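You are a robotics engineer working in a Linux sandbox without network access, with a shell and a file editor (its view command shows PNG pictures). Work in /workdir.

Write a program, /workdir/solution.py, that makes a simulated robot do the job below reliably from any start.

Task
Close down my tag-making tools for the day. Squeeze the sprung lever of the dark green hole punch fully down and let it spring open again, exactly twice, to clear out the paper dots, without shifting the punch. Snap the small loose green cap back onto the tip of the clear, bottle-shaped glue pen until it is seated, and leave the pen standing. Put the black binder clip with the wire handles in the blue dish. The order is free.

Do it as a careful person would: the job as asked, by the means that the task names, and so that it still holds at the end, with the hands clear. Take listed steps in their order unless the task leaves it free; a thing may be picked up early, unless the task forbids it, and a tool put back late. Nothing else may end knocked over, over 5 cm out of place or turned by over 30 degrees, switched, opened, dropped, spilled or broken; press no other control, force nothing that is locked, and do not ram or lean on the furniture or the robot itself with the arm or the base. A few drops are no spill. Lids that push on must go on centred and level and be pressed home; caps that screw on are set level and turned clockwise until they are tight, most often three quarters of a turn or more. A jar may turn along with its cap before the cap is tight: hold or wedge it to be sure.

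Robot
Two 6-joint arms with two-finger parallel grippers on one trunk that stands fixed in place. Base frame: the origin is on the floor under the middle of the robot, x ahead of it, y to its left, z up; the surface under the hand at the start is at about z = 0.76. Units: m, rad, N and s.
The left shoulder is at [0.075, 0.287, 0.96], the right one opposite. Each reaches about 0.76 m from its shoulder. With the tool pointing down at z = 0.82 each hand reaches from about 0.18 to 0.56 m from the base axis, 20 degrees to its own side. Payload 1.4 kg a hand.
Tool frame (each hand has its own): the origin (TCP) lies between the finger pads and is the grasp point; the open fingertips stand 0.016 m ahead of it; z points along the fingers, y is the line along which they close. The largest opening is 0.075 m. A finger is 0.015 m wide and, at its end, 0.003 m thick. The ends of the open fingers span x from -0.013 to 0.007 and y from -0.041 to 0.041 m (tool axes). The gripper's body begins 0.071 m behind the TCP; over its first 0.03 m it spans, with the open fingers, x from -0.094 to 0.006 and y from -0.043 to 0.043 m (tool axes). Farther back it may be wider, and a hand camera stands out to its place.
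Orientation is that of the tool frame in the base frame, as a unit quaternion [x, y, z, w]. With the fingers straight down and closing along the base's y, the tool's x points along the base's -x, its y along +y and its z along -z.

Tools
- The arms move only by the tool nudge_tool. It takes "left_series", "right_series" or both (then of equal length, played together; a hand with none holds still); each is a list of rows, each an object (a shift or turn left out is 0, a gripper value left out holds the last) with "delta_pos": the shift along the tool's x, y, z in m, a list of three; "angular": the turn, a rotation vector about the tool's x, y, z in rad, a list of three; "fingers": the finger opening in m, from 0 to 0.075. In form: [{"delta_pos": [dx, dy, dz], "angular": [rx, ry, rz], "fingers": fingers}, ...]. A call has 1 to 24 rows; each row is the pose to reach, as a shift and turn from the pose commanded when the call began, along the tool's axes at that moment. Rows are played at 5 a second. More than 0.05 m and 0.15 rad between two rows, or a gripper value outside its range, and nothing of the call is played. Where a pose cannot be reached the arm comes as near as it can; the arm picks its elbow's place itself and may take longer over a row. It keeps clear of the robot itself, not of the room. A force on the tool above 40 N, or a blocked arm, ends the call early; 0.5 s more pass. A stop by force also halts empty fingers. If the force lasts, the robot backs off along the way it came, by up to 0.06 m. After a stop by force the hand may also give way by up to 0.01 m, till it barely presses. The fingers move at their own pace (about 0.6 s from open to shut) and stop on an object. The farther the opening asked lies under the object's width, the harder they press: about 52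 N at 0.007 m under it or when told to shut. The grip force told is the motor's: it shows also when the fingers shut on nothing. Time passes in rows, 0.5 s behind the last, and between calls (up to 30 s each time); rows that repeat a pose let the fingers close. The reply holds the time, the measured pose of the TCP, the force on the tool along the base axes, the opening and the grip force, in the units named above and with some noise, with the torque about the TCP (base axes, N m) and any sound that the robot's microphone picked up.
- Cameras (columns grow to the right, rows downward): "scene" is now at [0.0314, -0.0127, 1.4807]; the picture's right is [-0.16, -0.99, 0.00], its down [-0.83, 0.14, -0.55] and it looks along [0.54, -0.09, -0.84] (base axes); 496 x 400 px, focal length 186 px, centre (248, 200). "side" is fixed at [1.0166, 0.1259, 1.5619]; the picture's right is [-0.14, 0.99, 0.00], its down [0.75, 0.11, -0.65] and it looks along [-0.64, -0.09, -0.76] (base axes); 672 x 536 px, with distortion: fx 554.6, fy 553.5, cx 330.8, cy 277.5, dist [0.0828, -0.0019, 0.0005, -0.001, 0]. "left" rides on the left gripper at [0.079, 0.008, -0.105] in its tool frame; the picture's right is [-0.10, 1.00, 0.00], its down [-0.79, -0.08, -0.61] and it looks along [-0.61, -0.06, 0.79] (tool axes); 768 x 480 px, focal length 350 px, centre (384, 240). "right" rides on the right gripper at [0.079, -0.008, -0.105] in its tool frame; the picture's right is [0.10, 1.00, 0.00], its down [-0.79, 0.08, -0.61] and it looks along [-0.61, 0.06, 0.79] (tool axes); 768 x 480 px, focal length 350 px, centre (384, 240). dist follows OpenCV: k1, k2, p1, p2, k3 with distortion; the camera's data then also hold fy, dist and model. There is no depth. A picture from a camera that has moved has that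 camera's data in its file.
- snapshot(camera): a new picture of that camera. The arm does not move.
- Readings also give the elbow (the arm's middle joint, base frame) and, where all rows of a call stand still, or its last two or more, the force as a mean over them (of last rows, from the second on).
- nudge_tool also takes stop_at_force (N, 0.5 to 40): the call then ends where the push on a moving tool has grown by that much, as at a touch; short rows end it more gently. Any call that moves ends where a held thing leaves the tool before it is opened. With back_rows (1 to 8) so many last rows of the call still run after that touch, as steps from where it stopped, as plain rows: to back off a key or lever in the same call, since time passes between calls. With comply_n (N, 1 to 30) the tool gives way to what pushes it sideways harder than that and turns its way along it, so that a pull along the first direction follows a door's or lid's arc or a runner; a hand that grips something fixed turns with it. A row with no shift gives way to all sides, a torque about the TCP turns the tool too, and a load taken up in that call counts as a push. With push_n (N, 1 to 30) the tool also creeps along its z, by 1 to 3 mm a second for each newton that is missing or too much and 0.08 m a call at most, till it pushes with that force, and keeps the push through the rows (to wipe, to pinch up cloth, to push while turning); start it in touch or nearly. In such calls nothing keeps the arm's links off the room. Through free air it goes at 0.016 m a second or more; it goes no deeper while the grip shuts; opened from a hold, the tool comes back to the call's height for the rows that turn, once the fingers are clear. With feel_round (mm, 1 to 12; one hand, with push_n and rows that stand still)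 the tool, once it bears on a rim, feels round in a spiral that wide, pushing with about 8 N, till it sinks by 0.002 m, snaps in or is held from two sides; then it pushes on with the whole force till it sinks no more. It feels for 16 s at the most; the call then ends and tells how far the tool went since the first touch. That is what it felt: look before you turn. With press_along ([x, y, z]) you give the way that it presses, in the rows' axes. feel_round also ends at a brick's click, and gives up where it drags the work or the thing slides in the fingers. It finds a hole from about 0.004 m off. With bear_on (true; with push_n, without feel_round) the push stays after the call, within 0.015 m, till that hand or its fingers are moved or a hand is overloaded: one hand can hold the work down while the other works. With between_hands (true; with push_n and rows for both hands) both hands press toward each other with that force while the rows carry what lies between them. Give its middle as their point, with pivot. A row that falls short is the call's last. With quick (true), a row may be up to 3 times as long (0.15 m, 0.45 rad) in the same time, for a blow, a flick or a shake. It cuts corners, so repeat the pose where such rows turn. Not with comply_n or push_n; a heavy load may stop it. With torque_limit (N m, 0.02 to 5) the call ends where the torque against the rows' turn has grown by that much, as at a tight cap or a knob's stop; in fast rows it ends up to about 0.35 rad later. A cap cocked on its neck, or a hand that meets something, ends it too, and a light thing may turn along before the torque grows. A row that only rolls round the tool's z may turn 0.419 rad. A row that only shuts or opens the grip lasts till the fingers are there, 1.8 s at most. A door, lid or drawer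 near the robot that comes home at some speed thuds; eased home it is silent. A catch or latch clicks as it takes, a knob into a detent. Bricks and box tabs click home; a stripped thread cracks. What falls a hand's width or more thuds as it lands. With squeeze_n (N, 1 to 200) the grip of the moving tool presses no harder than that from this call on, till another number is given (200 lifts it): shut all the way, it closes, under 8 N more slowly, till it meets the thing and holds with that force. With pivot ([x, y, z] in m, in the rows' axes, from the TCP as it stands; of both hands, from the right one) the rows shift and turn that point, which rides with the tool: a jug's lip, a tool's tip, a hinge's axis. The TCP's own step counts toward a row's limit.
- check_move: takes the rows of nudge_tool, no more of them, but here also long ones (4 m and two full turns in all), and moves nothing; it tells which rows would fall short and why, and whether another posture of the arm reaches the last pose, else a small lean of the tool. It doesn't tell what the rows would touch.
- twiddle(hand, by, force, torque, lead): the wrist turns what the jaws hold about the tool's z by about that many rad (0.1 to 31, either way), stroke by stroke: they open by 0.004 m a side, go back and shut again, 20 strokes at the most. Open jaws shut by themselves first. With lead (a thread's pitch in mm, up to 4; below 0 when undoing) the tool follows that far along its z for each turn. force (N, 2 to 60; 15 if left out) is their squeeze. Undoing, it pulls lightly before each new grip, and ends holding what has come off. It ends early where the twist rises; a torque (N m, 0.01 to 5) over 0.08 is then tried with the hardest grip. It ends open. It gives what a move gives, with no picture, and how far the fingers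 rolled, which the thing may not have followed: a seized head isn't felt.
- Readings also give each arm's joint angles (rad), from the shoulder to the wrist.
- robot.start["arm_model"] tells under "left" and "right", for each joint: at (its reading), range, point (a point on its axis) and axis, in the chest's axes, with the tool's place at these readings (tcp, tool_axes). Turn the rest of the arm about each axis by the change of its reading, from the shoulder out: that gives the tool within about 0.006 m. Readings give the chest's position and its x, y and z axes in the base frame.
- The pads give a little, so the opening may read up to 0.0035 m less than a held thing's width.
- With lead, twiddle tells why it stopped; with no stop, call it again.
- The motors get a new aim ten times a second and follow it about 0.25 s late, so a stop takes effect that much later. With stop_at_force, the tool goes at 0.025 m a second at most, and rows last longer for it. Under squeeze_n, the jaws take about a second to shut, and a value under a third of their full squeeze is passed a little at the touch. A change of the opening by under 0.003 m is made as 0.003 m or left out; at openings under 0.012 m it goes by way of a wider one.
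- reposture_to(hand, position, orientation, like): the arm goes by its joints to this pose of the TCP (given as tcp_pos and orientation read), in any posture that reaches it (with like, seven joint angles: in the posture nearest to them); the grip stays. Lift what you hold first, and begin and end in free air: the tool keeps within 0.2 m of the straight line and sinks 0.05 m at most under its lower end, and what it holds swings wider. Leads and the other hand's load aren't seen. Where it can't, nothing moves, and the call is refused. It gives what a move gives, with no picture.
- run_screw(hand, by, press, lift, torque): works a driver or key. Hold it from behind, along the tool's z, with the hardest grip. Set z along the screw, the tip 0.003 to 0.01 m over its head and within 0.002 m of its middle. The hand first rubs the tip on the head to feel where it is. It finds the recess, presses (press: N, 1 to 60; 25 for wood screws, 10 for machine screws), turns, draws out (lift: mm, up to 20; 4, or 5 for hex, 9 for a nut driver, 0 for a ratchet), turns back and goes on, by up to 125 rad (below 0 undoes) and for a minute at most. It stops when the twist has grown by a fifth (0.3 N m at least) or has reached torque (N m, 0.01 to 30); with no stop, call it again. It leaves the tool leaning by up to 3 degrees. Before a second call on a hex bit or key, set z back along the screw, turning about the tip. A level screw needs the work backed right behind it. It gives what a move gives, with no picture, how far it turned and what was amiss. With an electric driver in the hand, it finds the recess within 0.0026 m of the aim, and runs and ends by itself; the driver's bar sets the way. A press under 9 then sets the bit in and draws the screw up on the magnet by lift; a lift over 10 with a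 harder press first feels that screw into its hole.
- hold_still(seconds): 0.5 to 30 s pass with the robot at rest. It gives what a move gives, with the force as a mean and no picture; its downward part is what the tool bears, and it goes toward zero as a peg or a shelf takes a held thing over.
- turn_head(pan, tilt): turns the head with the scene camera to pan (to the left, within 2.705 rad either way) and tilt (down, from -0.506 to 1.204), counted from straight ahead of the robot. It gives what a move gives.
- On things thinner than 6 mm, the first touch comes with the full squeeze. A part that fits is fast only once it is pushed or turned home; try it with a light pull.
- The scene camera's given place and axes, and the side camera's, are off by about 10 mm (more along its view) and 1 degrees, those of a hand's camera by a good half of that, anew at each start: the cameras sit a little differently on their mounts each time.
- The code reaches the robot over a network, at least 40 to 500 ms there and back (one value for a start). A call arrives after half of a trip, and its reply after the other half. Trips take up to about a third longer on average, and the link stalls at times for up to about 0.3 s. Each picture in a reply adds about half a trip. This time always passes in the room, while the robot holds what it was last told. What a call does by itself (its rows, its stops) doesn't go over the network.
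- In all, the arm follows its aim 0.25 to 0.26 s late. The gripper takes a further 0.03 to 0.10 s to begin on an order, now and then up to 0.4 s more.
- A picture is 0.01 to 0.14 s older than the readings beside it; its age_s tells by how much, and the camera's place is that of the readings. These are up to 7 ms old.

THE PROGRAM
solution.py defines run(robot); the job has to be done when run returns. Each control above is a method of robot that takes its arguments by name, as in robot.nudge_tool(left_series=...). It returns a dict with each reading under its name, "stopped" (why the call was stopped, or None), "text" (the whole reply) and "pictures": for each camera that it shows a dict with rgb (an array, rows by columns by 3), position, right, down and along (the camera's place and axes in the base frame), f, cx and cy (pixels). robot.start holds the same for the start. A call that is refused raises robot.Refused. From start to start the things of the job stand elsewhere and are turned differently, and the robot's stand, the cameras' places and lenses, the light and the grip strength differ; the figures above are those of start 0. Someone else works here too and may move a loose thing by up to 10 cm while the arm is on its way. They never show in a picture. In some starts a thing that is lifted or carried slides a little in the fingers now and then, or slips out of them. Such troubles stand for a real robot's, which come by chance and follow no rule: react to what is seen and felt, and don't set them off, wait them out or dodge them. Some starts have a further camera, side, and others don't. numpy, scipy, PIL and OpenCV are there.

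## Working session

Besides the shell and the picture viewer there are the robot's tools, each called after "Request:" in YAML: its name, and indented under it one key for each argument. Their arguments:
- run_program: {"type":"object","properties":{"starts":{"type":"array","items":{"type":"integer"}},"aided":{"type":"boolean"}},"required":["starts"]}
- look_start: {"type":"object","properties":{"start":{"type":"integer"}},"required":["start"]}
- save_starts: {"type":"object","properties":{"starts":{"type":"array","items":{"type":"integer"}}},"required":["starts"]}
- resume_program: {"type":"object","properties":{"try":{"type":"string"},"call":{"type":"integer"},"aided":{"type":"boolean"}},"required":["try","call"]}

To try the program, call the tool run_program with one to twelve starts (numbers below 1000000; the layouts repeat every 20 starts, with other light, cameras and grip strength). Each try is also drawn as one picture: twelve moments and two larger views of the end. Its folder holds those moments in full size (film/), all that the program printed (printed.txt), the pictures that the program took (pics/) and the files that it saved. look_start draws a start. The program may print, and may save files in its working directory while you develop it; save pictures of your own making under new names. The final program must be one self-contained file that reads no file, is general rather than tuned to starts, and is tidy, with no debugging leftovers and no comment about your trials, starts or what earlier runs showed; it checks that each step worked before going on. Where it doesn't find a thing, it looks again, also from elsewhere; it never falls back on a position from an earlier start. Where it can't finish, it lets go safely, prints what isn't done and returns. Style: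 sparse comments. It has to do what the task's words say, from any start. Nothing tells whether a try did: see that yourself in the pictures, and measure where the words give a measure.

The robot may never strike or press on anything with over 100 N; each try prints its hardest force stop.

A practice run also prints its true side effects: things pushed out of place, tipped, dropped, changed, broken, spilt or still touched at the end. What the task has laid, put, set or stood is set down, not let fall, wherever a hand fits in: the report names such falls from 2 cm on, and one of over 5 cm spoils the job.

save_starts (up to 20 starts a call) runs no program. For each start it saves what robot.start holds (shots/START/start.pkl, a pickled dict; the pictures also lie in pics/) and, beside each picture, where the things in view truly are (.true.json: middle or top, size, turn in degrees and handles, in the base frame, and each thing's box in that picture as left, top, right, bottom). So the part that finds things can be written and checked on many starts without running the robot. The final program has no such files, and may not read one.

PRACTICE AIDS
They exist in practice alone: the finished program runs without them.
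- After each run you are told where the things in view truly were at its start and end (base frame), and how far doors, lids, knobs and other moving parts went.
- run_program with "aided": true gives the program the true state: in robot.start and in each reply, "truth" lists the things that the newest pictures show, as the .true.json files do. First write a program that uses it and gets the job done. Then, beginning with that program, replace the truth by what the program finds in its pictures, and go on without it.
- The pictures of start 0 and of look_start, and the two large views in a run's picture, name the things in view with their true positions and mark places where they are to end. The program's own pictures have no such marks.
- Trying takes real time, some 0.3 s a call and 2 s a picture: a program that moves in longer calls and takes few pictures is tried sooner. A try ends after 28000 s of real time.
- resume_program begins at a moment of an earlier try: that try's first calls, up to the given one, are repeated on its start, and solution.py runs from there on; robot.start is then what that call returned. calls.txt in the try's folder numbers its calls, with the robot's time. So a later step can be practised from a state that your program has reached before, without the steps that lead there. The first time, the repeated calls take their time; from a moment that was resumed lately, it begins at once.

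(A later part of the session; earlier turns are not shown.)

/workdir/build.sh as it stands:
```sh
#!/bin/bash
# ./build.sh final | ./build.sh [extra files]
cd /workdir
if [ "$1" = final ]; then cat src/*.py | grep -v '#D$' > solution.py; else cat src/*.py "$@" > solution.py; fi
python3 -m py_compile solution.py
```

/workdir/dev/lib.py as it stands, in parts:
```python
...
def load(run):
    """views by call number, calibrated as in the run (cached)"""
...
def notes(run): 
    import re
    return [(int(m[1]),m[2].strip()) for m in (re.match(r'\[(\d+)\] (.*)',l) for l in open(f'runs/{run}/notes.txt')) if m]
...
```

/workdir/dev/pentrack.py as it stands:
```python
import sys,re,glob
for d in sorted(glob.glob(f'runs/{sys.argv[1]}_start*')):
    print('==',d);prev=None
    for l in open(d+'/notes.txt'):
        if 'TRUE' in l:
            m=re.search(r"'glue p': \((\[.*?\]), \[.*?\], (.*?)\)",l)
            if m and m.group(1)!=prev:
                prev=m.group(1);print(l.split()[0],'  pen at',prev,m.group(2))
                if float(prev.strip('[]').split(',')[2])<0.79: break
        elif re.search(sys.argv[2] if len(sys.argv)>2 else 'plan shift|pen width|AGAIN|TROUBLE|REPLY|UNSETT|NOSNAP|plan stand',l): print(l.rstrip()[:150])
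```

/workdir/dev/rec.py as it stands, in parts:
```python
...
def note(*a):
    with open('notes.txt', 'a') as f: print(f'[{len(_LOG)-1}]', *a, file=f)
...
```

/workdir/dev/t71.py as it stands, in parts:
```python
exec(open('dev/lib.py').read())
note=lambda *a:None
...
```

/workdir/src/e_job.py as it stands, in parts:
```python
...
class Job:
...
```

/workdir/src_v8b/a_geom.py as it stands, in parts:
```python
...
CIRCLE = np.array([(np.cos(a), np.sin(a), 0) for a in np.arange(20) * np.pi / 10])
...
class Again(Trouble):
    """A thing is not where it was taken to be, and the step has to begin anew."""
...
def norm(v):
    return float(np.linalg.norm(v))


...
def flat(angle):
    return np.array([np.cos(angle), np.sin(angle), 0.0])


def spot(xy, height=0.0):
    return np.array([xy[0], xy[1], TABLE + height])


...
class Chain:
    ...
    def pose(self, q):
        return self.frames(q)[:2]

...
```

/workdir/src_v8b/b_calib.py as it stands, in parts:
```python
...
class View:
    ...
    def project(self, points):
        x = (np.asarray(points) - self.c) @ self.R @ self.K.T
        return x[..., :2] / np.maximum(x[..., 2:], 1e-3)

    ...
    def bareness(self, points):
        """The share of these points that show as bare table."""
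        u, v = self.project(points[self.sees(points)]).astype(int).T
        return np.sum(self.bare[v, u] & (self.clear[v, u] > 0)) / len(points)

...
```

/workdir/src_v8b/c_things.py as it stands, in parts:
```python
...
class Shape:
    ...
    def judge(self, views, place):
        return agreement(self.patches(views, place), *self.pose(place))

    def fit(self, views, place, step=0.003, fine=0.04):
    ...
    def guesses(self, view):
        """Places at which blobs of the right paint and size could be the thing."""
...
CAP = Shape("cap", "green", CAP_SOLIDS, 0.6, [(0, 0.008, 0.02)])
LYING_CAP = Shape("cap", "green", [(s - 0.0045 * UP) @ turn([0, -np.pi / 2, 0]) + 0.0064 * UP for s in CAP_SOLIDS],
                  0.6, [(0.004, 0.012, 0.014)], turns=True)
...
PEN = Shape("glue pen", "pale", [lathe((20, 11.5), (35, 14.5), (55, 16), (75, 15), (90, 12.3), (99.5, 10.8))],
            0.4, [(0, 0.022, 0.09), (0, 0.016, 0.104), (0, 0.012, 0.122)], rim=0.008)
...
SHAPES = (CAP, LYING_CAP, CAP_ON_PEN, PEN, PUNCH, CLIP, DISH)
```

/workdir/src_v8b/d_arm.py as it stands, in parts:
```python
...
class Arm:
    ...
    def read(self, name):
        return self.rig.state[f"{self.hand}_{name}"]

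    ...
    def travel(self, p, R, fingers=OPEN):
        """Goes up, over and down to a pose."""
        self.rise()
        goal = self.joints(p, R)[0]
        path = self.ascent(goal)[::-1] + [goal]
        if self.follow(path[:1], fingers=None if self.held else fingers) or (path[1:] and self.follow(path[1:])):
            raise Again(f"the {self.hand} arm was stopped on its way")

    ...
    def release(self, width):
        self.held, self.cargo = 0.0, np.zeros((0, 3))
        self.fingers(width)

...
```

```bash
cd /workdir; python3 dev/pentrack.py 058 'plan |beside|pen width|AGAIN|TROUBLE|REPLY|UNSETT|NOSNAP|BLIND' | cut -c1-130; grep -n "" runs/051_start7441/calls.txt | sed -n 30,60p | cut -c1-150; grep -n "start\[" src/*.py
```

```text
== runs/058_start7430
[3]   pen at [0.525, 0.03, 0.817] -136.0
[43] plan cap (np.float64(1.9394930711831688), 'right', array([ 0.5506,  0.3628, -0.7518]))
[51]     beside glue pen 0.82 1.0
[51]     beside blue dish 0.83 0.92
[53]     beside glue pen 0.8 1.0
[53]     beside blue dish 0.78 0.65
[55]     beside glue pen 0.79 0.92
[55]     beside blue dish 0.77 0.3
[90] REPLY ['heard: snap']
[100]   pen at [0.526, 0.03, 0.817] -135.0
[110] plan shift left [ 0.3707 -0.2275 -0.9004] [-0.019  -0.0329  0.    ]
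[116]     beside blue dish 0.91 0.13
[118]     beside blue dish 0.93 0.14
[122]   pen width 0.0347
[128]   pen width 0.0347
[134]   pen at [0.509, -0.002, 0.817] -135.0
[140] plan clip 0.7807566203347206 [ 0.4018 -0.3343 -0.8525]
[149]     beside glue pen 0.62 1.0
[149]     beside blue dish 0.0 0.0
[151]     beside glue pen 0.62 1.0
[151]     beside blue dish 0.0 0.0
[160] plan drop 0.0 [ 0.506  -0.1309 -0.8525] [ 0.0029 -0.0007  0.0249]
[173] plan punch (0.8768861168002235, 'right', array([ 0.285 ,  0.0783, -0.9553]))
[193] REPLY ['heard: thud']
[216] REPLY ['heard: thud']
== runs/058_start7440
[3]   pen at [0.382, -0.062, 0.817] -58.0
[37] plan cap (1.117237481174538, 'left', array([ 0.325 , -0.2463, -0.9131]))
[43]     beside glue pen 0.91 0.68
[45]     beside glue pen 0.86 0.24
[47]     beside glue pen 0.0 0.0
[77] REPLY ['heard: snap']
[85]   pen at [0.382, -0.063, 0.817] -58.0
[87] plan clip 0.5530997866950388 [ 0.4754 -0.4885 -0.7317]
[93]     beside glue pen 0.82 1.0
[95]     beside glue pen 0.83 1.0
[102] plan drop 1.643524931780695 [ 0.7546 -0.1569 -0.6372] [-0.003   0.0006  0.026 ]
[118] plan punch (0.9139072043519173, 'right', array([ 0.2853,  0.0769, -0.9553]))
[123]     beside glue pen 0.79 1.0
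[125]     beside glue pen 0.79 1.0
[139] REPLY ['heard: thud']
[147]     beside glue pen 0.79 1.0
[163] REPLY ['heard: thud']
[171]     beside glue pen 0.79 1.0
== runs/058_start7441
[3]   pen at [0.479, -0.064, 0.817] 123.0
[39] plan cap (np.float64(1.5990318935537193), 'right', array([ 0.3087,  0.2664, -0.9131]))
[47]     beside glue pen 0.0 0.0
[47]     beside blue dish 0.91 0.93
[49]     beside glue pen 0.0 0.0
[49]     beside blue dish 0.93 0.66
[51]     beside glue pen 0.0 0.0
[51]     beside blue dish 0.88 0.61
[79] REPLY ['heard: snap']
[92] plan clip 1.566793865370356 [ 0.4027  0.1874 -0.8959]
[98]     beside blue dish 0.96 1.0
[100]     beside blue dish 0.95 1.0
[106] plan drop 0.0 [ 0.4065 -0.1546 -0.9004] [ 0.0046 -0.0018  0.0302]
[118] plan punch (0.9691647458764125, 'right', array([ 0.2584,  0.1433, -0.9553]))
[123]     beside glue pen 0.84 1.0
[125]     beside glue pen 0.87 1.0
[139] REPLY ['heard: thud']
[146]     beside glue pen 0.86 1.0
[159] REPLY ['heard: thud']
[168]     beside glue pen 0.86 1.0
== runs/058_start7447
[3]   pen at [0.463, -0.035, 0.817] 15.0
[41] plan cap (2.1904931473549656, 'left', array([ 0.2134, -0.6239, -0.7518]))
[47]     beside glue pen 0.83 1.0
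[49]     beside glue pen 0.83 1.0
[51]     beside glue pen 0.81 0.87
[87] REPLY ['heard: snap']
[96]   pen at [0.466, -0.036, 0.817] 14.0
[98] plan clip 0.2973055015395652 [ 0.4191  0.3124 -0.8525]
[106]     beside glue pen 0.0 0.0
[106]     beside blue dish 0.93 1.0
[108]     beside glue pen 0.0 0.0
[108]     beside blue dish 0.91 1.0
[117] plan drop 0.0 [ 0.5158 -0.0846 -0.8525] [ 0.0032 -0.0005  0.0248]
[130] plan punch (0.8251187289281858, 'right', array([ 0.2653,  0.1302, -0.9553]))
[135]     beside glue pen 0.83 0.96
[137]     beside glue pen 0.87 0.65
[153] REPLY ['heard: thud']
[160]     beside glue pen 0.87 0.68
[177] REPLY ['heard: thud']
[186]     beside glue pen 0.82 0.68
30:30 42.5 s snapshot
31:31 44.4 s nudge_tool
32:32 44.5 s snapshot
33:33 46.9 s nudge_tool
34:34 47.0 s snapshot
35:35 60.4 s nudge_tool
36:36 60.6 s check_move
37:37 60.7 s check_move
38:38 60.9 s check_move
39:39 61.0 s check_move
40:40 64.9 s nudge_tool
41:41 65.0 s snapshot
42:42 67.8 s nudge_tool
43:43 69.8 s nudge_tool
44:44 70.8 s nudge_tool
45:45 71.2 s snapshot
46:46 73.4 s nudge_tool
47:47 73.6 s snapshot
48:48 75.3 s nudge_tool
49:49 75.4 s snapshot
50:50 76.8 s nudge_tool
51:51 77.9 s nudge_tool
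52:52 78.9 s nudge_tool
53:53 79.9 s nudge_tool
54:54 82.9 s nudge_tool
55:55 83.1 s snapshot
56:56 85.3 s nudge_tool
57:57 85.5 s check_move
58:58 87.7 s nudge_tool
59:59 90.2 s nudge_tool
60:60 91.2 s nudge_tool
src/b_calib.py:186:        self.chain = Chain(start["arm_model"][hand], np.array(start["chest position"]))
src/b_calib.py:187:        view = View(start["pictures"][hand])
src/b_calib.py:188:        R = Rotation.from_quat(start[hand + "_orientation"]).as_matrix()
src/b_calib.py:189:        self.lens, self.facing, self.K = R.T @ (view.c - start[hand + "_tcp_pos"]), R.T @ view.R, view.K
```

```bash
cd /workdir; cat > dev/dropcap.py <<'E'


_sc = Job.seat_cap
def _drop(self, arm, rim, axes):
    if not getattr(self, 'dropped', 0):
        self.dropped = 1
        pen = self.places[PEN]
        rng = np.random.default_rng(int(abs(self.rig.robot.start['left_force'][0]) * 1000 + pen[0] * 1e5) % 9999)
        R = arm.pose()[1]
        at = spot(pen, 0.135) + rng.uniform(0.02, 0.035) * flat(rng.uniform(0, 6.28))
        arm.travel(at - R @ rim, R)
        note('DROP', at - spot(pen))
        arm.release(0.03)
        raise Again('let fall')
    return _sc(self, arm, rim, axes)
Job.seat_cap = _drop
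Job.clip_stowed = lambda s: True
Job.punched = lambda s: True
E
./build.sh dev/rec.py dev/dropcap.py
```

```text
(no output)
```

Request:
run_program:
  starts: [7431,7433,7435,7436,7438,7442]
  aided: true

```text
start 7431: the program ran to its end; ended at 172 s after 98 calls; force stops 0; side effects: glue pen/cap tipped; picture: runs/059_start7431/film.png
truly, at the start (base frame, m): punch lever middle [0.333, -0.191, 0.81], turned to -0.0 degrees (shut 0.0, open 22.0); glue pen middle [0.484, -0.078, 0.817], turned -177.0 degrees; binder clip middle [0.452, 0.066, 0.768], turned -134.0 degrees; blue sorting dish middle [0.532, 0.134, 0.776], turned 154.0 degrees; one-hole punch middle [0.322, -0.18, 0.78], turned -135.0 degrees; cap of the glue pen middle [0.481, -0.014, 0.769], turned -135.0 degrees; stapler arm middle [0.461, -0.359, 0.774], turned to -0.0 degrees (shut 0.0, open 7.0); staple magazine middle [0.444, -0.373, 0.774], turned to -0.0 degrees (shut 0.0, open 4.0); rose-gold stapler middle [0.437, -0.382, 0.774], turned -32.0 degrees; cream hang card with a checked header middle [0.582, -0.235, 0.762], turned -130.0 degrees; brown kraft card middle [0.475, -0.388, 0.76], turned -101.0 degrees; plain white card middle [0.608, -0.244, 0.76], turned -142.0 degrees; aged tan card middle [0.547, -0.356, 0.761], turned -180.0 degrees; strip of white gauze middle [0.223, -0.477, 0.761], its own corners [[0.257, -0.412, 0.761], [0.16, -0.521, 0.76], [0.187, -0.544, 0.76], [0.283, -0.434, 0.762]], 96% lying open; blue side tab of the game carton middle [0.661, -0.14, 0.772], turned to -0.0 degrees (shut -5.0, open 150.0); strip of tape backing middle [0.555, -0.381, 0.762], its own corners [[0.557, -0.366, 0.763], [0.546, -0.392, 0.762], [0.552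, -0.396, 0.762], [0.564, -0.368, 0.763]], 100% lying open
truly, at the end (base frame, m): punch lever middle [0.333, -0.191, 0.81], turned to -0.0 degrees (shut 0.0, open 22.0); glue pen middle [0.484, -0.078, 0.817], turned -177.0 degrees; binder clip middle [0.452, 0.066, 0.768], turned -134.0 degrees; blue sorting dish middle [0.532, 0.134, 0.776], turned 154.0 degrees; strip of white gauze middle [0.223, -0.477, 0.761], its own corners [[0.257, -0.412, 0.761], [0.16, -0.521, 0.76], [0.187, -0.544, 0.76], [0.283, -0.434, 0.762]], 96% lying open; art brush middle [0.35, -0.612, 0.765], turned -45.0 degrees; rose-gold stapler middle [0.437, -0.382, 0.774], turned -32.0 degrees; staple magazine middle [0.444, -0.373, 0.774], turned to -0.0 degrees (shut 0.0, open 4.0); pale yellow card middle [0.456, -0.495, 0.76], turned -141.0 degrees; stapler arm middle [0.461, -0.359, 0.774], turned to -0.0 degrees (shut 0.0, open 7.0); brown kraft card middle [0.475, -0.388, 0.76], turned -101.0 degrees; cut-out tea card middle [0.488, -0.555, 0.764], turned -149.0 degrees; open white scrap box middle [0.512, -0.565, 0.782], turned -139.0 degrees; narrow dust flap of the white box middle [0.553, -0.515, 0.81], turned to -0.0 degrees (shut 155.0, open 0.0); one-hole punch middle [0.322, -0.18, 0.78], turned -135.0 degrees; piece of inked corrugated board middle [0.55, -0.486, 0.762], turned -135.0 degrees
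truly, parts that move: punch lever turns from 0 (shut) to 22 (open) degrees: -0 at the start, -0 to -0 on the way, -0 at the end; stapler arm turns from 0 (shut) to 7 (open) degrees: -0 at the start, -0 to -0 on the way, -0 at the end; staple magazine turns from 0 (shut) to 4 (open) degrees: -0 at the start, -0 to -0 on the way, -0 at the end; blue side tab of the game carton turns from -5 (shut) to 150 (open) degrees: -0 at the start, -0 to -0 on the way, -0 at the end; narrow dust flap of the white box turns from 155 (shut) to 0 (open) degrees: -0 at the start, -0 to -0 on the way, -0 at the end; barcode flap of the game carton turns from -5 (shut) to 150 (open) degrees: -0 at the start, -0 to -0 on the way, -0 at the end
Not done: capping the glue pen (no hand can get at the cap).

start 7433: the program ran to its end; ended at 190 s after 116 calls; force stops 0; side effects: none; picture: runs/059_start7433/film.png
truly, at the start (base frame, m): punch lever middle [0.297, -0.226, 0.81], turned to -0.0 degrees (shut 0.0, open 22.0); glue pen middle [0.385, -0.194, 0.817], turned 170.0 degrees; binder clip middle [0.503, 0.149, 0.768], turned -91.0 degrees; blue sorting dish middle [0.643, 0.127, 0.776], turned 49.0 degrees; one-hole punch middle [0.286, -0.216, 0.78], turned -135.0 degrees; stapler arm middle [0.426, -0.394, 0.774], turned to -0.0 degrees (shut 0.0, open 7.0); staple magazine middle [0.408, -0.408, 0.774], turned to -0.0 degrees (shut 0.0, open 4.0); rose-gold stapler middle [0.402, -0.417, 0.774], turned -32.0 degrees; cap of the glue pen middle [0.445, -0.049, 0.769], turned -135.0 degrees; brown kraft card middle [0.439, -0.424, 0.76], turned -101.0 degrees; cream hang card with a checked header middle [0.547, -0.27, 0.762], turned -130.0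 degrees; aged tan card middle [0.512, -0.391, 0.761], turned -180.0 degrees; plain white card middle [0.573, -0.279, 0.76], turned -142.0 degrees; strip of tape backing middle [0.52, -0.416, 0.762], its own corners [[0.522, -0.402, 0.763], [0.51, -0.427, 0.762], [0.517, -0.432, 0.762], [0.528, -0.404, 0.763]], 100% lying open; thin torn strip middle [0.561, -0.418, 0.76], its own corners [[0.565, -0.395, 0.76], [0.546, -0.438, 0.76], [0.549, -0.44, 0.76], [0.565, -0.42, 0.76]], 100% lying open; blue side tab of the game carton middle [0.626, -0.175, 0.772], turned to -0.0 degrees (shut -5.0, open 150.0)
truly, at the end (base frame, m): punch lever middle [0.297, -0.226, 0.81], turned to -0.0 degrees (shut 0.0, open 22.0); glue pen middle [0.385, -0.194, 0.817], turned 171.0 degrees; binder clip middle [0.503, 0.149, 0.768], turned -91.0 degrees; blue sorting dish middle [0.643, 0.127, 0.776], turned 49.0 degrees; strip of white gauze middle [0.187, -0.513, 0.761], its own corners [[0.221, -0.447, 0.761], [0.124, -0.556, 0.76], [0.152, -0.579, 0.76], [0.248, -0.469, 0.762]], 96% lying open; rose-gold stapler middle [0.402, -0.417, 0.774], turned -32.0 degrees; staple magazine middle [0.408, -0.408, 0.774], turned to -0.0 degrees (shut 0.0, open 4.0); pale yellow card middle [0.421, -0.53, 0.76], turned -141.0 degrees; stapler arm middle [0.426, -0.394, 0.774], turned to -0.0 degrees (shut 0.0, open 7.0); art brush middle [0.315, -0.647, 0.765], turned -45.0 degrees; brown kraft card middle [0.439, -0.424, 0.76], turned -101.0 degrees; cut-out tea card middle [0.452, -0.59, 0.764], turned -149.0 degrees; narrow dust flap of the white box middle [0.518, -0.55, 0.81], turned to -0.0 degrees (shut 155.0, open 0.0); open white scrap box middle [0.477, -0.601, 0.782], turned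 -139.0 degrees; cap of the glue pen middle [0.385, -0.194, 0.87], turned 171.0 degrees; piece of inked corrugated board middle [0.515, -0.522, 0.762], turned -135.0 degrees
truly, parts that move: punch lever turns from 0 (shut) to 22 (open) degrees: -0 at the start, -0 to -0 on the way, -0 at the end; stapler arm turns from 0 (shut) to 7 (open) degrees: -0 at the start, -0 to -0 on the way, -0 at the end; staple magazine turns from 0 (shut) to 4 (open) degrees: -0 at the start, -0 to -0 on the way, -0 at the end; blue side tab of the game carton turns from -5 (shut) to 150 (open) degrees: -0 at the start, -0 to -0 on the way, -0 at the end; narrow dust flap of the white box turns from 155 (shut) to 0 (open) degrees: -0 at the start, -0 to -0 on the way, -0 at the end; barcode flap of the game carton turns from -5 (shut) to 150 (open) degrees: -0 at the start, -0 to -0 on the way, -0 at the end; punch pin slides from 0 (shut) to 5 (open) mm: -0 at the start, -0 to -0 on the way, -0 at the end

start 7435: the program ran to its end; ended at 242 s after 141 calls; force stops 0; side effects: none; picture: runs/059_start7435/film.png
truly, at the start (base frame, m): punch lever middle [0.57, -0.15, 0.81], turned to -0.0 degrees (shut 0.0, open 22.0); glue pen middle [0.42, -0.022, 0.817], turned 6.0 degrees; binder clip middle [0.451, 0.147, 0.768], turned 57.0 degrees; blue sorting dish middle [0.623, 0.196, 0.776], turned -10.0 degrees; cap of the glue pen middle [0.55, 0.08, 0.769], turned -90.0 degrees
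truly, at the end (base frame, m): punch lever middle [0.57, -0.15, 0.81], turned to -0.0 degrees (shut 0.0, open 22.0); glue pen middle [0.42, -0.022, 0.817], turned 6.0 degrees; binder clip middle [0.451, 0.147, 0.768], turned 57.0 degrees; blue sorting dish middle [0.623, 0.196, 0.776], turned -10.0 degrees
truly, parts that move: punch lever turns from 0 (shut) to 22 (open) degrees: -0 at the start, -0 to -0 on the way, -0 at the end; blue side tab of the game carton turns from -5 (shut) to 150 (open) degrees: -0 at the start, -0 to -0 on the way, -0 at the end; barcode flap of the game carton turns from -5 (shut) to 150 (open) degrees: -0 at the start, -0 to -0 on the way, -0 at the end; stapler arm turns from 0 (shut) to 7 (open) degrees: -0 at the start, -0 to -0 on the way, -0 at the end; staple magazine turns from 0 (shut) to 4 (open) degrees: -0 at the start, -0 to -0 on the way, -0 at the end
Not done: capping the glue pen (the cap is nowhere to be seen).

start 7436: the program ran to its end; ended at 248 s after 139 calls; force stops 0; side effects: glue pen/cap tipped; picture: runs/059_start7436/film.png
truly, at the start (base frame, m): punch lever middle [0.297, -0.156, 0.81], turned to -0.0 degrees (shut 0.0, open 22.0); glue pen middle [0.324, -0.02, 0.817], turned 79.0 degrees; binder clip middle [0.575, 0.052, 0.768], turned 49.0 degrees; blue sorting dish middle [0.489, 0.164, 0.776], turned -102.0 degrees; one-hole punch middle [0.286, -0.145, 0.78], turned -135.0 degrees; cap of the glue pen middle [0.445, 0.021, 0.769], turned -135.0 degrees; stapler arm middle [0.426, -0.324, 0.774], turned to -0.0 degrees (shut 0.0, open 7.0); staple magazine middle [0.408, -0.337, 0.774], turned to -0.0 degrees (shut 0.0, open 4.0); rose-gold stapler middle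 [0.402, -0.347, 0.774], turned -32.0 degrees; cream hang card with a checked header middle [0.547, -0.199, 0.762], turned -130.0 degrees; brown kraft card middle [0.439, -0.353, 0.76], turned -101.0 degrees; aged tan card middle [0.512, -0.32, 0.761], turned -180.0 degrees; plain white card middle [0.573, -0.209, 0.76], turned -142.0 degrees; strip of tape backing middle [0.52, -0.346, 0.762], its own corners [[0.522, -0.331, 0.763], [0.51, -0.357, 0.762], [0.517, -0.361, 0.762], [0.528, -0.333, 0.763]], 100% lying open; blue side tab of the game carton middle [0.626, -0.104, 0.772], turned to -0.0 degrees (shut -5.0, open 150.0); windmill postage stamp middle [0.622, -0.23, 0.762], turned -131.0 degrees
truly, at the end (base frame, m): punch lever middle [0.297, -0.156, 0.81], turned to -0.0 degrees (shut 0.0, open 22.0); glue pen middle [0.324, -0.02, 0.817], turned 79.0 degrees; binder clip middle [0.575, 0.052, 0.768], turned 49.0 degrees; blue sorting dish middle [0.489, 0.164, 0.776], turned -102.0 degrees; art brush middle [0.315, -0.576, 0.765], turned -45.0 degrees; pale yellow card middle [0.421, -0.46, 0.76], turned -141.0 degrees; rose-gold stapler middle [0.402, -0.347, 0.774], turned -32.0 degrees; cut-out tea card middle [0.452, -0.519, 0.764], turned -149.0 degrees; staple magazine middle [0.408, -0.337, 0.774], turned to -0.0 degrees (shut 0.0, open 4.0); open white scrap box middle [0.477, -0.53, 0.782], turned -139.0 degrees; stapler arm middle [0.426, -0.324, 0.774], turned to -0.0 degrees (shut 0.0, open 7.0); narrow dust flap of the white box middle [0.518, -0.48, 0.81], turned to -0.0 degrees (shut 155.0, open 0.0); brown kraft card middle [0.439, -0.353, 0.76], turned -101.0 degrees; cut-out ticket card middle [0.49, -0.56, 0.764], turned -123.0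 degrees; strip of peeled liner middle [0.51, -0.461, 0.764], turned -152.0 degrees; piece of inked corrugated board middle [0.515, -0.451, 0.762], turned -135.0 degrees
truly, parts that move: punch lever turns from 0 (shut) to 22 (open) degrees: -0 at the start, -0 to -0 on the way, -0 at the end; stapler arm turns from 0 (shut) to 7 (open) degrees: -0 at the start, -0 to -0 on the way, -0 at the end; staple magazine turns from 0 (shut) to 4 (open) degrees: -0 at the start, -0 to -0 on the way, -0 at the end; blue side tab of the game carton turns from -5 (shut) to 150 (open) degrees: -0 at the start, -0 to -0 on the way, -0 at the end; narrow dust flap of the white box turns from 155 (shut) to 0 (open) degrees: -0 at the start, -0 to -0 on the way, -0 at the end; barcode flap of the game carton turns from -5 (shut) to 150 (open) degrees: -0 at the start, -0 to -0 on the way, -0 at the end
Not done: capping the glue pen (the cap is nowhere to be seen).

start 7438: the program ran to its end; ended at 214 s after 143 calls; force stops 0; side effects: none; picture: runs/059_start7438/film.png
truly, at the start (base frame, m): punch lever middle [0.297, -0.085, 0.81], turned to -0.0 degrees (shut 0.0, open 22.0); glue pen middle [0.455, 0.021, 0.817], turned -166.0 degrees; binder clip middle [0.39, 0.163, 0.768], turned -33.0 degrees; blue sorting dish middle [0.666, 0.378, 0.776], turned -180.0 degrees; art brush middle [0.315, -0.506, 0.765], turned -45.0 degrees; pale yellow card middle [0.421, -0.389, 0.76], turned -141.0 degrees; rose-gold stapler middle [0.402, -0.276, 0.774], turned -32.0 degrees; cut-out tea card middle [0.452, -0.449, 0.764], turned -149.0 degrees; staple magazine middle [0.408, -0.267, 0.774], turned to -0.0 degrees (shut 0.0, open 4.0);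 narrow dust flap of the white box middle [0.518, -0.409, 0.81], turned to -0.0 degrees (shut 155.0, open 0.0); open white scrap box middle [0.477, -0.459, 0.782], turned -139.0 degrees; cap of the glue pen middle [0.445, 0.092, 0.769], turned -135.0 degrees; stapler arm middle [0.426, -0.253, 0.774], turned to -0.0 degrees (shut 0.0, open 7.0); brown kraft card middle [0.439, -0.282, 0.76], turned -101.0 degrees; cut-out ticket card middle [0.49, -0.489, 0.764], turned -123.0 degrees; strip of peeled liner middle [0.51, -0.39, 0.764], turned -152.0 degrees
truly, at the end (base frame, m): punch lever middle [0.297, -0.085, 0.81], turned to -0.0 degrees (shut 0.0, open 22.0); glue pen middle [0.455, 0.021, 0.817], turned -166.0 degrees; binder clip middle [0.39, 0.163, 0.768], turned -33.0 degrees; blue sorting dish middle [0.666, 0.378, 0.776], turned -180.0 degrees; art brush middle [0.315, -0.506, 0.765], turned -45.0 degrees; pale yellow card middle [0.421, -0.389, 0.76], turned -141.0 degrees; cut-out tea card middle [0.452, -0.449, 0.764], turned -149.0 degrees; open white scrap box middle [0.477, -0.459, 0.782], turned -139.0 degrees; rose-gold stapler middle [0.402, -0.276, 0.774], turned -32.0 degrees; cut-out ticket card middle [0.49, -0.489, 0.764], turned -123.0 degrees; narrow dust flap of the white box middle [0.518, -0.409, 0.81], turned to -0.0 degrees (shut 155.0, open 0.0); cap of the craft glue middle [0.574, -0.433, 0.884], turned 177.0 degrees; staple magazine middle [0.408, -0.267, 0.774], turned to -0.0 degrees (shut 0.0, open 4.0); strip of peeled liner middle [0.51, -0.39, 0.764], turned -152.0 degrees; piece of inked corrugated board middle [0.515, -0.38, 0.762], turned -135.0 degrees; brown kraft card middle [0.439, -0.282, 0.76], turned -101.0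 degrees
truly, parts that move: punch lever turns from 0 (shut) to 22 (open) degrees: -0 at the start, -0 to -0 on the way, -0 at the end; staple magazine turns from 0 (shut) to 4 (open) degrees: -0 at the start, -0 to -0 on the way, -0 at the end; narrow dust flap of the white box turns from 155 (shut) to 0 (open) degrees: -0 at the start, -0 to -0 on the way, -0 at the end; stapler arm turns from 0 (shut) to 7 (open) degrees: -0 at the start, -0 to -0 on the way, -0 at the end; blue side tab of the game carton turns from -5 (shut) to 150 (open) degrees: -0 at the start, -0 to -0 on the way, -0 at the end; barcode flap of the game carton turns from -5 (shut) to 150 (open) degrees: -0 at the start, -0 to -0 on the way, -0 at the end
Not done: capping the glue pen (the cap is nowhere to be seen).

start 7442: the program ran to its end; ended at 260 s after 140 calls; force stops 0; side effects: glue pen/cap tipped; picture: runs/059_start7442/film.png
truly, at the start (base frame, m): punch lever middle [0.297, -0.156, 0.81], turned to -0.0 degrees (shut 0.0, open 22.0); glue pen middle [0.387, 0.057, 0.817], turned -159.0 degrees; binder clip middle [0.5, 0.138, 0.768], turned 18.0 degrees; blue sorting dish middle [0.615, 0.086, 0.776], turned 20.0 degrees; one-hole punch middle [0.286, -0.145, 0.78], turned -135.0 degrees; cap of the glue pen middle [0.445, 0.021, 0.769], turned -135.0 degrees; stapler arm middle [0.426, -0.324, 0.774], turned to -0.0 degrees (shut 0.0, open 7.0); staple magazine middle [0.408, -0.338, 0.774], turned to -0.0 degrees (shut 0.0, open 4.0); rose-gold stapler middle [0.402, -0.347, 0.774], turned -32.0 degrees; cream hang card with a checked header middle [0.547, -0.199, 0.762], turned -130.0 degrees; brown kraft card middle [0.439,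 -0.353, 0.76], turned -101.0 degrees; plain white card middle [0.573, -0.209, 0.76], turned -142.0 degrees; aged tan card middle [0.512, -0.32, 0.761], turned -180.0 degrees; blue side tab of the game carton middle [0.626, -0.104, 0.772], turned to -0.0 degrees (shut -5.0, open 150.0); strip of tape backing middle [0.52, -0.346, 0.762], its own corners [[0.522, -0.331, 0.763], [0.51, -0.357, 0.762], [0.517, -0.361, 0.762], [0.528, -0.333, 0.763]], 100% lying open; thin torn strip middle [0.561, -0.347, 0.76], its own corners [[0.565, -0.325, 0.76], [0.546, -0.367, 0.76], [0.549, -0.369, 0.76], [0.565, -0.349, 0.76]], 100% lying open
truly, at the end (base frame, m): punch lever middle [0.297, -0.156, 0.81], turned to -0.0 degrees (shut 0.0, open 22.0); glue pen middle [0.387, 0.057, 0.817], turned -159.0 degrees; binder clip middle [0.5, 0.138, 0.768], turned 18.0 degrees; blue sorting dish middle [0.615, 0.086, 0.776], turned 20.0 degrees; art brush middle [0.315, -0.576, 0.765], turned -45.0 degrees; pale yellow card middle [0.421, -0.46, 0.76], turned -141.0 degrees; rose-gold stapler middle [0.402, -0.347, 0.774], turned -32.0 degrees; staple magazine middle [0.408, -0.338, 0.774], turned to -0.0 degrees (shut 0.0, open 4.0); cut-out tea card middle [0.452, -0.519, 0.764], turned -149.0 degrees; stapler arm middle [0.426, -0.324, 0.774], turned to -0.0 degrees (shut 0.0, open 7.0); open white scrap box middle [0.477, -0.53, 0.782], turned -139.0 degrees; brown kraft card middle [0.439, -0.353, 0.76], turned -101.0 degrees; narrow dust flap of the white box middle [0.518, -0.48, 0.81], turned to -0.0 degrees (shut 155.0, open 0.0); cut-out ticket card middle [0.49, -0.56, 0.764], turned -123.0 degrees; strip of peeled liner middle [0.51, -0.461, 0.764], turned -152.0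 degrees; piece of inked corrugated board middle [0.515, -0.451, 0.762], turned -135.0 degrees
truly, parts that move: punch lever turns from 0 (shut) to 22 (open) degrees: -0 at the start, -0 to -0 on the way, -0 at the end; stapler arm turns from 0 (shut) to 7 (open) degrees: -0 at the start, -0 to -0 on the way, -0 at the end; staple magazine turns from 0 (shut) to 4 (open) degrees: -0 at the start, -0 to -0 on the way, -0 at the end; blue side tab of the game carton turns from -5 (shut) to 150 (open) degrees: -0 at the start, -0 to -0 on the way, -0 at the end; narrow dust flap of the white box turns from 155 (shut) to 0 (open) degrees: -0 at the start, -0 to -0 on the way, -0 at the end; barcode flap of the game carton turns from -5 (shut) to 150 (open) degrees: -0 at the start, -0 to -0 on the way, -0 at the end
Not done: capping the glue pen (the cap is nowhere to be seen).
```

```bash
cd /workdir; cat > dev/captrack.py <<'E'
import sys,re,glob
for d in sorted(glob.glob(f'runs/{sys.argv[1]}_start*')):
    print('==',d);prev=None;on=len(sys.argv)>2
    for l in open(d+'/notes.txt'):
        on|='DROP' in l
        if not on: continue
        if 'TRUE' in l:
            m=re.search(r"'cap of': \((\[.*?\]), (\[.*?\]), (.*?)\)",l)
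            if m and m.group(1)!=prev:
                prev=m.group(1);print(l.split()[0],'  cap at',prev,m.group(3))
        elif re.search('DROP|find|plan s|AGAIN|TROUBLE|REPLY|UNSETT|NOSNAP',l): print(l.rstrip().replace('np.float64','')[:130])
E
python3 dev/captrack.py 059
```

```text
== runs/059_start7431
[64] DROP [-0.0125 -0.0175  0.135 ]
[65] REPLY ['heard: thud']
[65] AGAIN let fall
[69]   cap at [0.489, -0.095, 0.765] 112.0
[73] find cap 1 [(0.72), (0.81), 0.6] [ 0.512  -0.0918  3.4965]
[79] find cap 1 [(0.7), (0.79), 0.6] [ 0.512  -0.0917  3.5211]
[85] find glue pen 3 [(0.81)] [ 0.5031 -0.0773  0.    ]
[85] TROUBLE no hand can get at the cap
[91] find cap 1 [(0.69), (0.79), 0.6] [ 0.512  -0.0917  3.5164]
[97] find glue pen 3 [(0.81)] [ 0.5031 -0.0773  0.    ]
[97] TROUBLE no hand can get at the cap
== runs/059_start7433
[56] DROP [-0.0008 -0.0287  0.135 ]
[57] REPLY ['heard: thud']
[57] AGAIN let fall
[60]   cap at [0.384, -0.223, 0.769] -135.0
[64] find cap 0 [(0.88), (0.73), 0.6] [ 0.376  -0.2206  0.    ]
[79]   cap at [0.383, -0.223, 0.77] -134.0
[87]   cap at [0.383, -0.195, 0.888] 159.0
[105] REPLY ['heard: snap']
[113]   cap at [0.385, -0.194, 0.87] 171.0
== runs/059_start7435
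[58] DROP [-0.0272  0.0105  0.135 ]
[59] REPLY ['heard: thud, thud']
[59] AGAIN let fall
[67] find cap 0 [0.6, 0.6, 0.6] None
[83] find cap 0 [0.6, 0.6, 0.6] None
[100] find cap 0 [0.6, 0.6, 0.6] None
[100] TROUBLE the cap is nowhere to be seen
[107] find cap 0 [0.6, 0.6, 0.6] None
[123] find cap 0 [0.6, 0.6, 0.6] None
[140] find cap 0 [0.6, 0.6, 0.6] None
[140] TROUBLE the cap is nowhere to be seen
== runs/059_start7436
[57] DROP [-0.0244  0.0029  0.135 ]
[58] REPLY ['heard: thud']
[58] AGAIN let fall
[61]   cap at [0.3, -0.111, 0.765] 43.0
[65] find cap 0 [0.6, 0.6, 0.6] None
[81] find cap 0 [0.6, 0.6, 0.6] None
[98] find cap 0 [0.6, 0.6, 0.6] None
[98] TROUBLE the cap is nowhere to be seen
[105] find cap 0 [0.6, 0.6, 0.6] None
[121] find cap 0 [0.6, 0.6, 0.6] None
[138] find cap 0 [0.6, 0.6, 0.6] None
[138] TROUBLE the cap is nowhere to be seen
== runs/059_start7438
[61] DROP [-0.0013 -0.0215  0.135 ]
[62] REPLY ['heard: thud']
[62] AGAIN let fall
[67]   cap at [0.452, -0.001, 0.769] -133.0
[69] find cap 0 [0.6, 0.6, 0.6] None
[85] find cap 0 [0.6, 0.6, 0.6] None
[102] find cap 0 [0.6, 0.6, 0.6] None
[102] TROUBLE the cap is nowhere to be seen
[109] find cap 0 [0.6, 0.6, 0.6] None
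[125] find cap 0 [0.6, 0.6, 0.6] None
[142] find cap 0 [0.6, 0.6, 0.6] None
[142] TROUBLE the cap is nowhere to be seen
== runs/059_start7442
[57] DROP [-0.0139  0.016   0.135 ]
[58] REPLY ['heard: thud']
[58] AGAIN let fall
[62]   cap at [0.386, 0.102, 0.765] 90.0
[66] find cap 0 [0.6, 0.6, 0.6] None
[82] find cap 0 [0.6, 0.6, 0.6] None
[99] find cap 0 [0.6, 0.6, 0.6] None
[99] TROUBLE the cap is nowhere to be seen
[106] find cap 0 [0.6, 0.6, 0.6] None
[122] find cap 0 [0.6, 0.6, 0.6] None
[139] find cap 0 [0.6, 0.6, 0.6] None
[139] TROUBLE the cap is nowhere to be seen
```

```bash
cd /workdir; cat > dev/t72.py <<'E'
exec(open('dev/lib.py').read())
rows=[]
for run,first,truth in (('059_start7431',66,(0.512,-0.092)),('059_start7436',59,(0.30,-0.111)),('059_start7438',63,(0.452,-0.001)),('059_start7442',59,(0.386,0.102))):
    V=load(run);cs=[c for c in V.calls if c>=first][:3];vs=[V[c] for c in cs]
    row=[]
    for v in vs:
        uv=v.project(spot(np.array(truth))).astype(int);im=cv2.copyMakeBorder(v.rgb[...,::-1],100,100,100,100,0)
        g=cv2.copyMakeBorder(np.dstack([v.clear//3,v.paints['green'],0*v.clear]),100,100,100,100,0)
        uv=np.clip(uv,0,(767,479))
        row+=[cv2.resize(x[uv[1]+30:uv[1]+170,uv[0]+30:uv[0]+170][::-1,::-1],(240,240)) for x in (im,g)]
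    rows.append(np.hstack(row))
    for sh in (CAP,LYING_CAP):
        g=[p for v in vs for p in sh.guesses(v)]
        g=[p for p in g if norm(p[:2]-truth)<0.04]
        for p in g[:3]:
            f=sh.fit(vs,p);ring=spot(f)+CIRCLE*(sh.span/2+0.02)
            print(run,SHAPES.index(sh),f,np.round(sh.judge(vs,f),2),np.round([v.bareness(ring) for v in vs],2))
cv2.imwrite('v/a.png',np.vstack(rows))
E
python3 dev/t72.py; grep -n "def bareness" -A16 src/b_calib.py; grep -n "green" -B3 -A3 src/b_calib.py
```

```text
059_start7431 0 [ 0.51  -0.092  0.   ] [0.72 3.  ] [0.8  0.9  0.85]
059_start7431 0 [ 0.51  -0.092  0.   ] [0.72 3.  ] [0.8  0.9  0.85]
059_start7431 0 [ 0.51  -0.092  0.   ] [0.72 3.  ] [0.8  0.9  0.85]
059_start7431 1 [ 0.512 -0.091  3.509] [0.81 3.  ] [0.8 0.9 0.8]
059_start7431 1 [ 0.512 -0.091  3.519] [0.81 3.  ] [0.8 0.9 0.8]
059_start7431 1 [ 0.512 -0.091  3.502] [0.81 3.  ] [0.8 0.9 0.8]
059_start7438 0 [0.446 0.001 0.   ] [0.57 3.  ] [0.65 0.65 0.85]
059_start7438 0 [0.446 0.001 0.   ] [0.57 3.  ] [0.65 0.65 0.85]
059_start7438 1 [0.447 0.    2.664] [0.5 3. ] [0.65 0.7  0.8 ]
059_start7438 1 [0.447 0.    2.67 ] [0.5 3. ] [0.65 0.7  0.8 ]
059_start7442 0 [0.393 0.101 0.   ] [0.42 3.  ] [0.9  0.6  0.55]
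059_start7442 0 [0.393 0.101 0.   ] [0.42 3.  ] [0.9  0.6  0.55]
059_start7442 1 [0.395 0.1   2.958] [0.53 3.  ] [0.9 0.6 0.5]
059_start7442 1 [0.395 0.1   2.963] [0.53 3.  ] [0.9 0.6 0.5]
60:    def bareness(self, points):
61-        """The share of these points that show as bare table."""
62-        u, v = self.project(points[self.sees(points)]).astype(int).T
63-        return np.sum(self.bare[v, u] & (self.clear[v, u] > 0)) / len(points)
64-
65-    def rays(self, uv):
66-        uv = np.asarray(uv, float)
67-        return np.concatenate([uv, np.ones_like(uv[..., :1])], axis=-1) @ np.linalg.inv(self.K).T @ self.R.T
68-
69-    def lift(self, uv, height=0.0):
70-        """Where pixels lie on a level plane."""
71-        d = self.rays(uv)
72-        return self.c + d * (TABLE + height - self.c[2]) / np.minimum(d[..., 2:], -1e-3)
73-
74-    def hide(self, parts):
75-        """Marks what the robot's own parts cover."""
76-        mask = np.zeros(self.dull.shape, np.uint8)
42-        pale *= ramp(light, -0.9, -0.6) * ramp(-blue, 0, 0.03) * ramp(-red, -0.02, 0.01)
43-        grey = ramp(blue, -0.16, -0.09)
44-        red, blue, light = cv2.split(cv2.GaussianBlur(colour, (0, 0), 0.7))
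45:        paints = {"green": ramp(-red, 0.1, 0.22) * ramp(-blue, -0.02, 0.02),
46-                  "blue": ramp(-red, 0.08, 0.16) * ramp(blue, -0.03, 0.02),
47-                  "black": ramp(-light, 0.55, 0.9) * ramp(-np.abs(red), -0.16, -0.1) * grey, "pale": pale}
48-        self.paints = {name: (255 * paint).astype(np.uint8) for name, paint in paints.items()}
```

View /workdir/v/a.png

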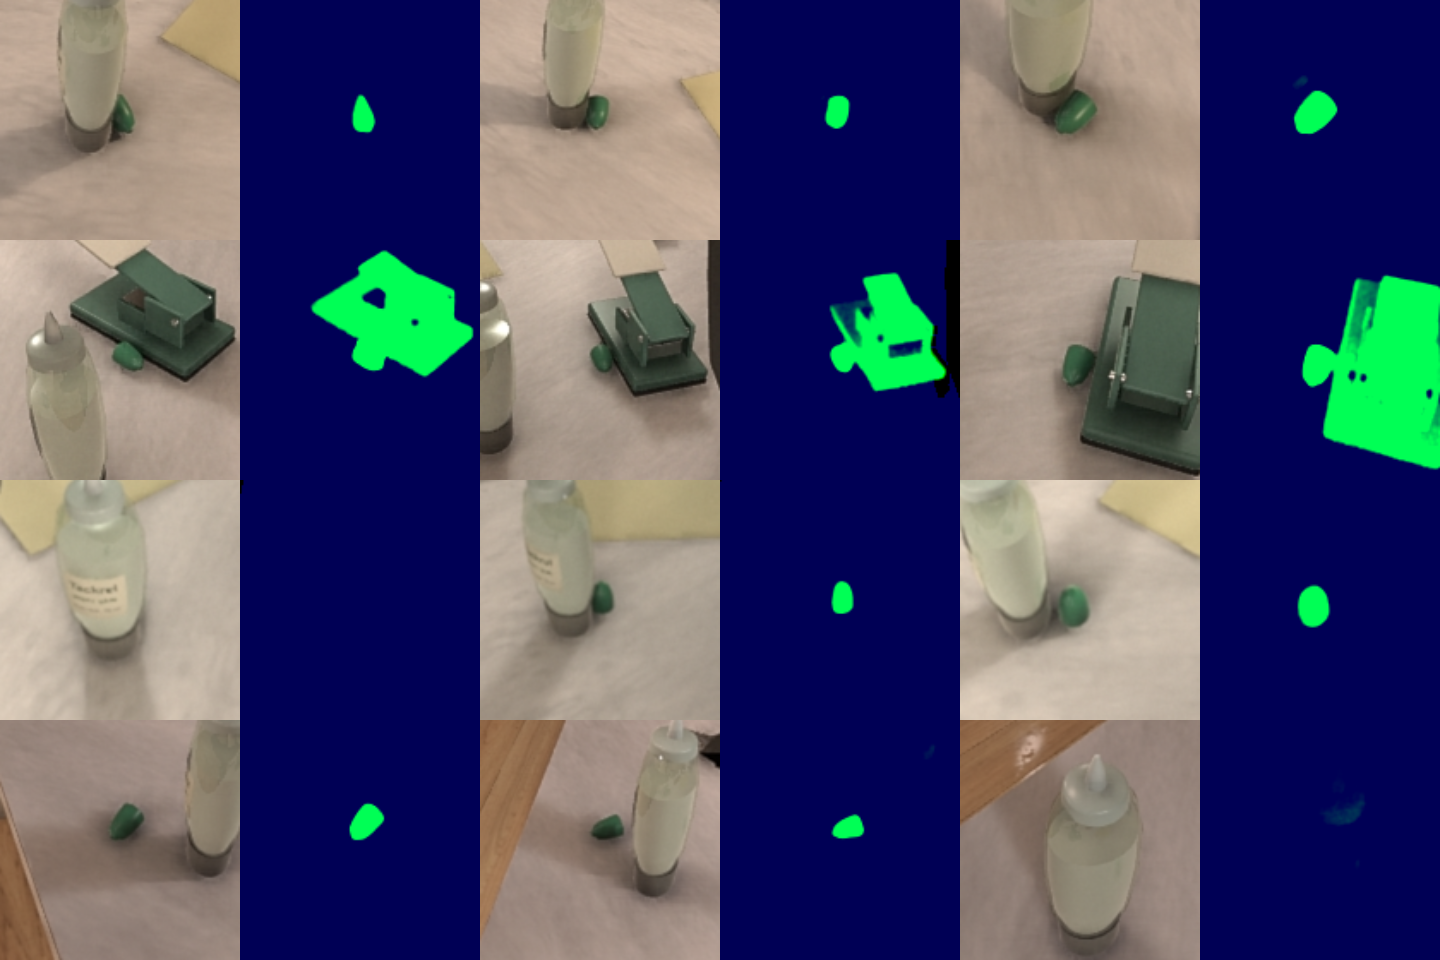

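```bash
cd /workdir; sed -n 1,100p src/b_calib.py; sed -n 1,16p src/a_geom.py; grep "find" runs/059_start7431/notes.txt | head -5
```

```text
# ---------------------------------------------------------------- cameras and calibration

FINGERTIP = np.array([0.0069, 0.0015, 0.0149])
GIVE = np.array([0, 0.00075, 0.0015, 0.005, 0.005, 0])
GRID = np.array([[0, 0.001, 0.1], [0.001, 0, -0.5], [0, 0, 1]])
GRID_SIZE = (1050, 750)


def colours(rgb, hint=None):
    """Redness, blueness and brightness on a log scale, counted from the table's, and the table's own."""
    f = np.log(rgb.astype(np.float32) + 6)
    c = np.dstack([f[..., 0] - f[..., 1], f[..., 2] - f[..., 1], f[..., 1]])
    s = cv2.resize(c, None, fx=0.125, fy=0.125, interpolation=cv2.INTER_AREA).reshape(-1, 3)
    s = s[s[:, 2] > np.percentile(s[:, 2], 45)]
    if hint is None:
        counts, edges, _ = np.histogram2d(s[:, 0], s[:, 1], 100, [[-0.5, 0.5]] * 2)
        counts = ndimage.gaussian_filter(counts, 1.5)
        peaks = np.argwhere((counts == ndimage.maximum_filter(counts, 7)) & (counts > 0.2 * counts.max()))
        hint = edges[peaks[np.argmax(peaks[:, 1] - peaks[:, 0])]] + 0.005
    table = np.r_[hint[:2], np.median(s[:, 2])]
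    for _ in range(2):
        alike = s[np.abs(s[:, :2] - table[:2]).max(axis=1) < 0.035]
        if len(alike) > 60:
            table = np.median(alike, axis=0)
    return c - table.astype(np.float32), table


class View:
    """One picture and the place that it was taken from."""

    def __init__(self, picture, hand=None, hint=None):
        self.hand = hand
        self.rgb = np.ascontiguousarray(picture["rgb"])
        self.c = np.array(picture["position"], float)
        self.R = Rotation.from_matrix(np.c_[picture["right"], picture["down"], picture["along"]]).as_matrix()
        self.K = np.array([[picture["f"], 0, picture["cx"] - 0.5],
                           [0, picture.get("fy", picture["f"]), picture["cy"] - 0.5], [0, 0, 1]])
        colour, self.white = colours(self.rgb, hint)
        red, blue, light = cv2.split(cv2.GaussianBlur(colour, (0, 0), 1.5))
        self.bare = (np.abs(red) < 0.05) & (np.abs(blue) < 0.065) & (light > -0.5)
        pale = ramp(-red - 0.4 * blue, 0.03, 0.07) * ramp(red, -0.2, -0.15) * ramp(blue, -0.24, -0.18)
        pale *= ramp(light, -0.9, -0.6) * ramp(-blue, 0, 0.03) * ramp(-red, -0.02, 0.01)
        grey = ramp(blue, -0.16, -0.09)
        red, blue, light = cv2.split(cv2.GaussianBlur(colour, (0, 0), 0.7))
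        paints = {"green": ramp(-red, 0.1, 0.22) * ramp(-blue, -0.02, 0.02),
                  "blue": ramp(-red, 0.08, 0.16) * ramp(blue, -0.03, 0.02),
                  "black": ramp(-light, 0.55, 0.9) * ramp(-np.abs(red), -0.16, -0.1) * grey, "pale": pale}
        self.paints = {name: (255 * paint).astype(np.uint8) for name, paint in paints.items()}
        self.dull = (light < -0.3) & (red > -0.12)
        self.links, self.pinned = 0, False

    def project(self, points):
        x = (np.asarray(points) - self.c) @ self.R @ self.K.T
        return x[..., :2] / np.maximum(x[..., 2:], 1e-3)

    def sees(self, points, border=0):
        uv = self.project(points)
        return np.all((uv >= border) & (uv <= np.array(self.rgb.shape[1::-1]) - 1 - border), axis=-1)

    def bareness(self, points):
        """The share of these points that show as bare table."""
        u, v = self.project(points[self.sees(points)]).astype(int).T
        return np.sum(self.bare[v, u] & (self.clear[v, u] > 0)) / len(points)

    def rays(self, uv):
        uv = np.asarray(uv, float)
        return np.concatenate([uv, np.ones_like(uv[..., :1])], axis=-1) @ np.linalg.inv(self.K).T @ self.R.T

    def lift(self, uv, height=0.0):
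        """Where pixels lie on a level plane."""
        d = self.rays(uv)
        return self.c + d * (TABLE + height - self.c[2]) / np.minimum(d[..., 2:], -1e-3)

    def hide(self, parts):
        """Marks what the robot's own parts cover."""
        mask = np.zeros(self.dull.shape, np.uint8)
        for part in parts:
            ahead = part[(part - self.c) @ self.R[:, 2] > 0.02]
            if len(ahead) > 3:
                cv2.fillConvexPoly(mask, cv2.convexHull(np.round(self.project(ahead)).astype(np.int32)), 1)
        inner = cv2.erode(mask, np.ones((41, 41), np.uint8))
        outer = cv2.dilate(mask, np.ones((19, 19), np.uint8))
        self.clear = 255 * (1 - cv2.dilate(inner | (outer & self.dull), np.ones((3, 3), np.uint8)))

    def flatten(self):
        """The table's grain as seen from straight above."""
        c = self.c
        self.H = self.K @ self.R.T @ np.array([[1, 0, -c[0]], [0, 1, -c[1]], [0, 0, TABLE - c[2]]]) @ GRID
        rows, cols = np.mgrid[:self.rgb.shape[0], :self.rgb.shape[1]]
        d = self.rays(np.dstack([cols, rows])[::4, ::4])
        drop = -d[..., 2] / np.linalg.norm(d, axis=-1)
        near = (drop > 0.3) & (c[2] - TABLE < 0.55 * drop)
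        near = cv2.resize(near.astype(np.uint8), self.rgb.shape[1::-1], interpolation=cv2.INTER_NEAREST)
        bare = cv2.erode(self.bare.astype(np.uint8) & near, np.ones((7, 7), np.uint8), borderValue=0)
        back = cv2.WARP_INVERSE_MAP
        mask = cv2.warpPerspective(bare, self.H, GRID_SIZE, flags=back | cv2.INTER_NEAREST)
        ahead = self.H[2, 0] * np.arange(GRID_SIZE[0]) + self.H[2, 1] * np.arange(GRID_SIZE[1])[:, None] + self.H[2, 2]
        mask[ahead < 0.02] = 0
        grey = np.log(cv2.cvtColor(self.rgb.astype(np.float32), cv2.COLOR_RGB2GRAY) + 6)
        grey = cv2.GaussianBlur(grey, (0, 0), float(np.clip(0.14 / (c[2] - TABLE), 0.5, 1.2)))
"""Punch twice, cap the glue pen and put the binder clip in the dish.

The arms are soft and their readings are off, so the hand cameras first calibrate them on the
grain of the table top. Things are then found by fitting their outlines in several pictures.
"""
from functools import lru_cache
from itertools import product

import cv2
import numpy as np
from scipy import ndimage
from scipy.optimize import minimize
from scipy.spatial.transform import Rotation

HANDS = ("left", "right")
TABLE = 0.76
[34] find cap 0 [np.float64(0.88), np.float64(0.75), 0.6] [ 0.4998 -0.0119  0.    ]
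[34] find glue pen 3 [np.float64(0.72)] [ 0.5029 -0.0771  0.    ]
[34] find hole punch 4 [np.float64(0.83)] [ 0.3406 -0.1798 -0.7775]
[34] find binder clip 5 [np.float64(0.87)] [0.4593 0.0779 5.516 ]
[34] find blue dish 6 [np.float64(0.89)] [0.5486 0.138  0.    ]
```

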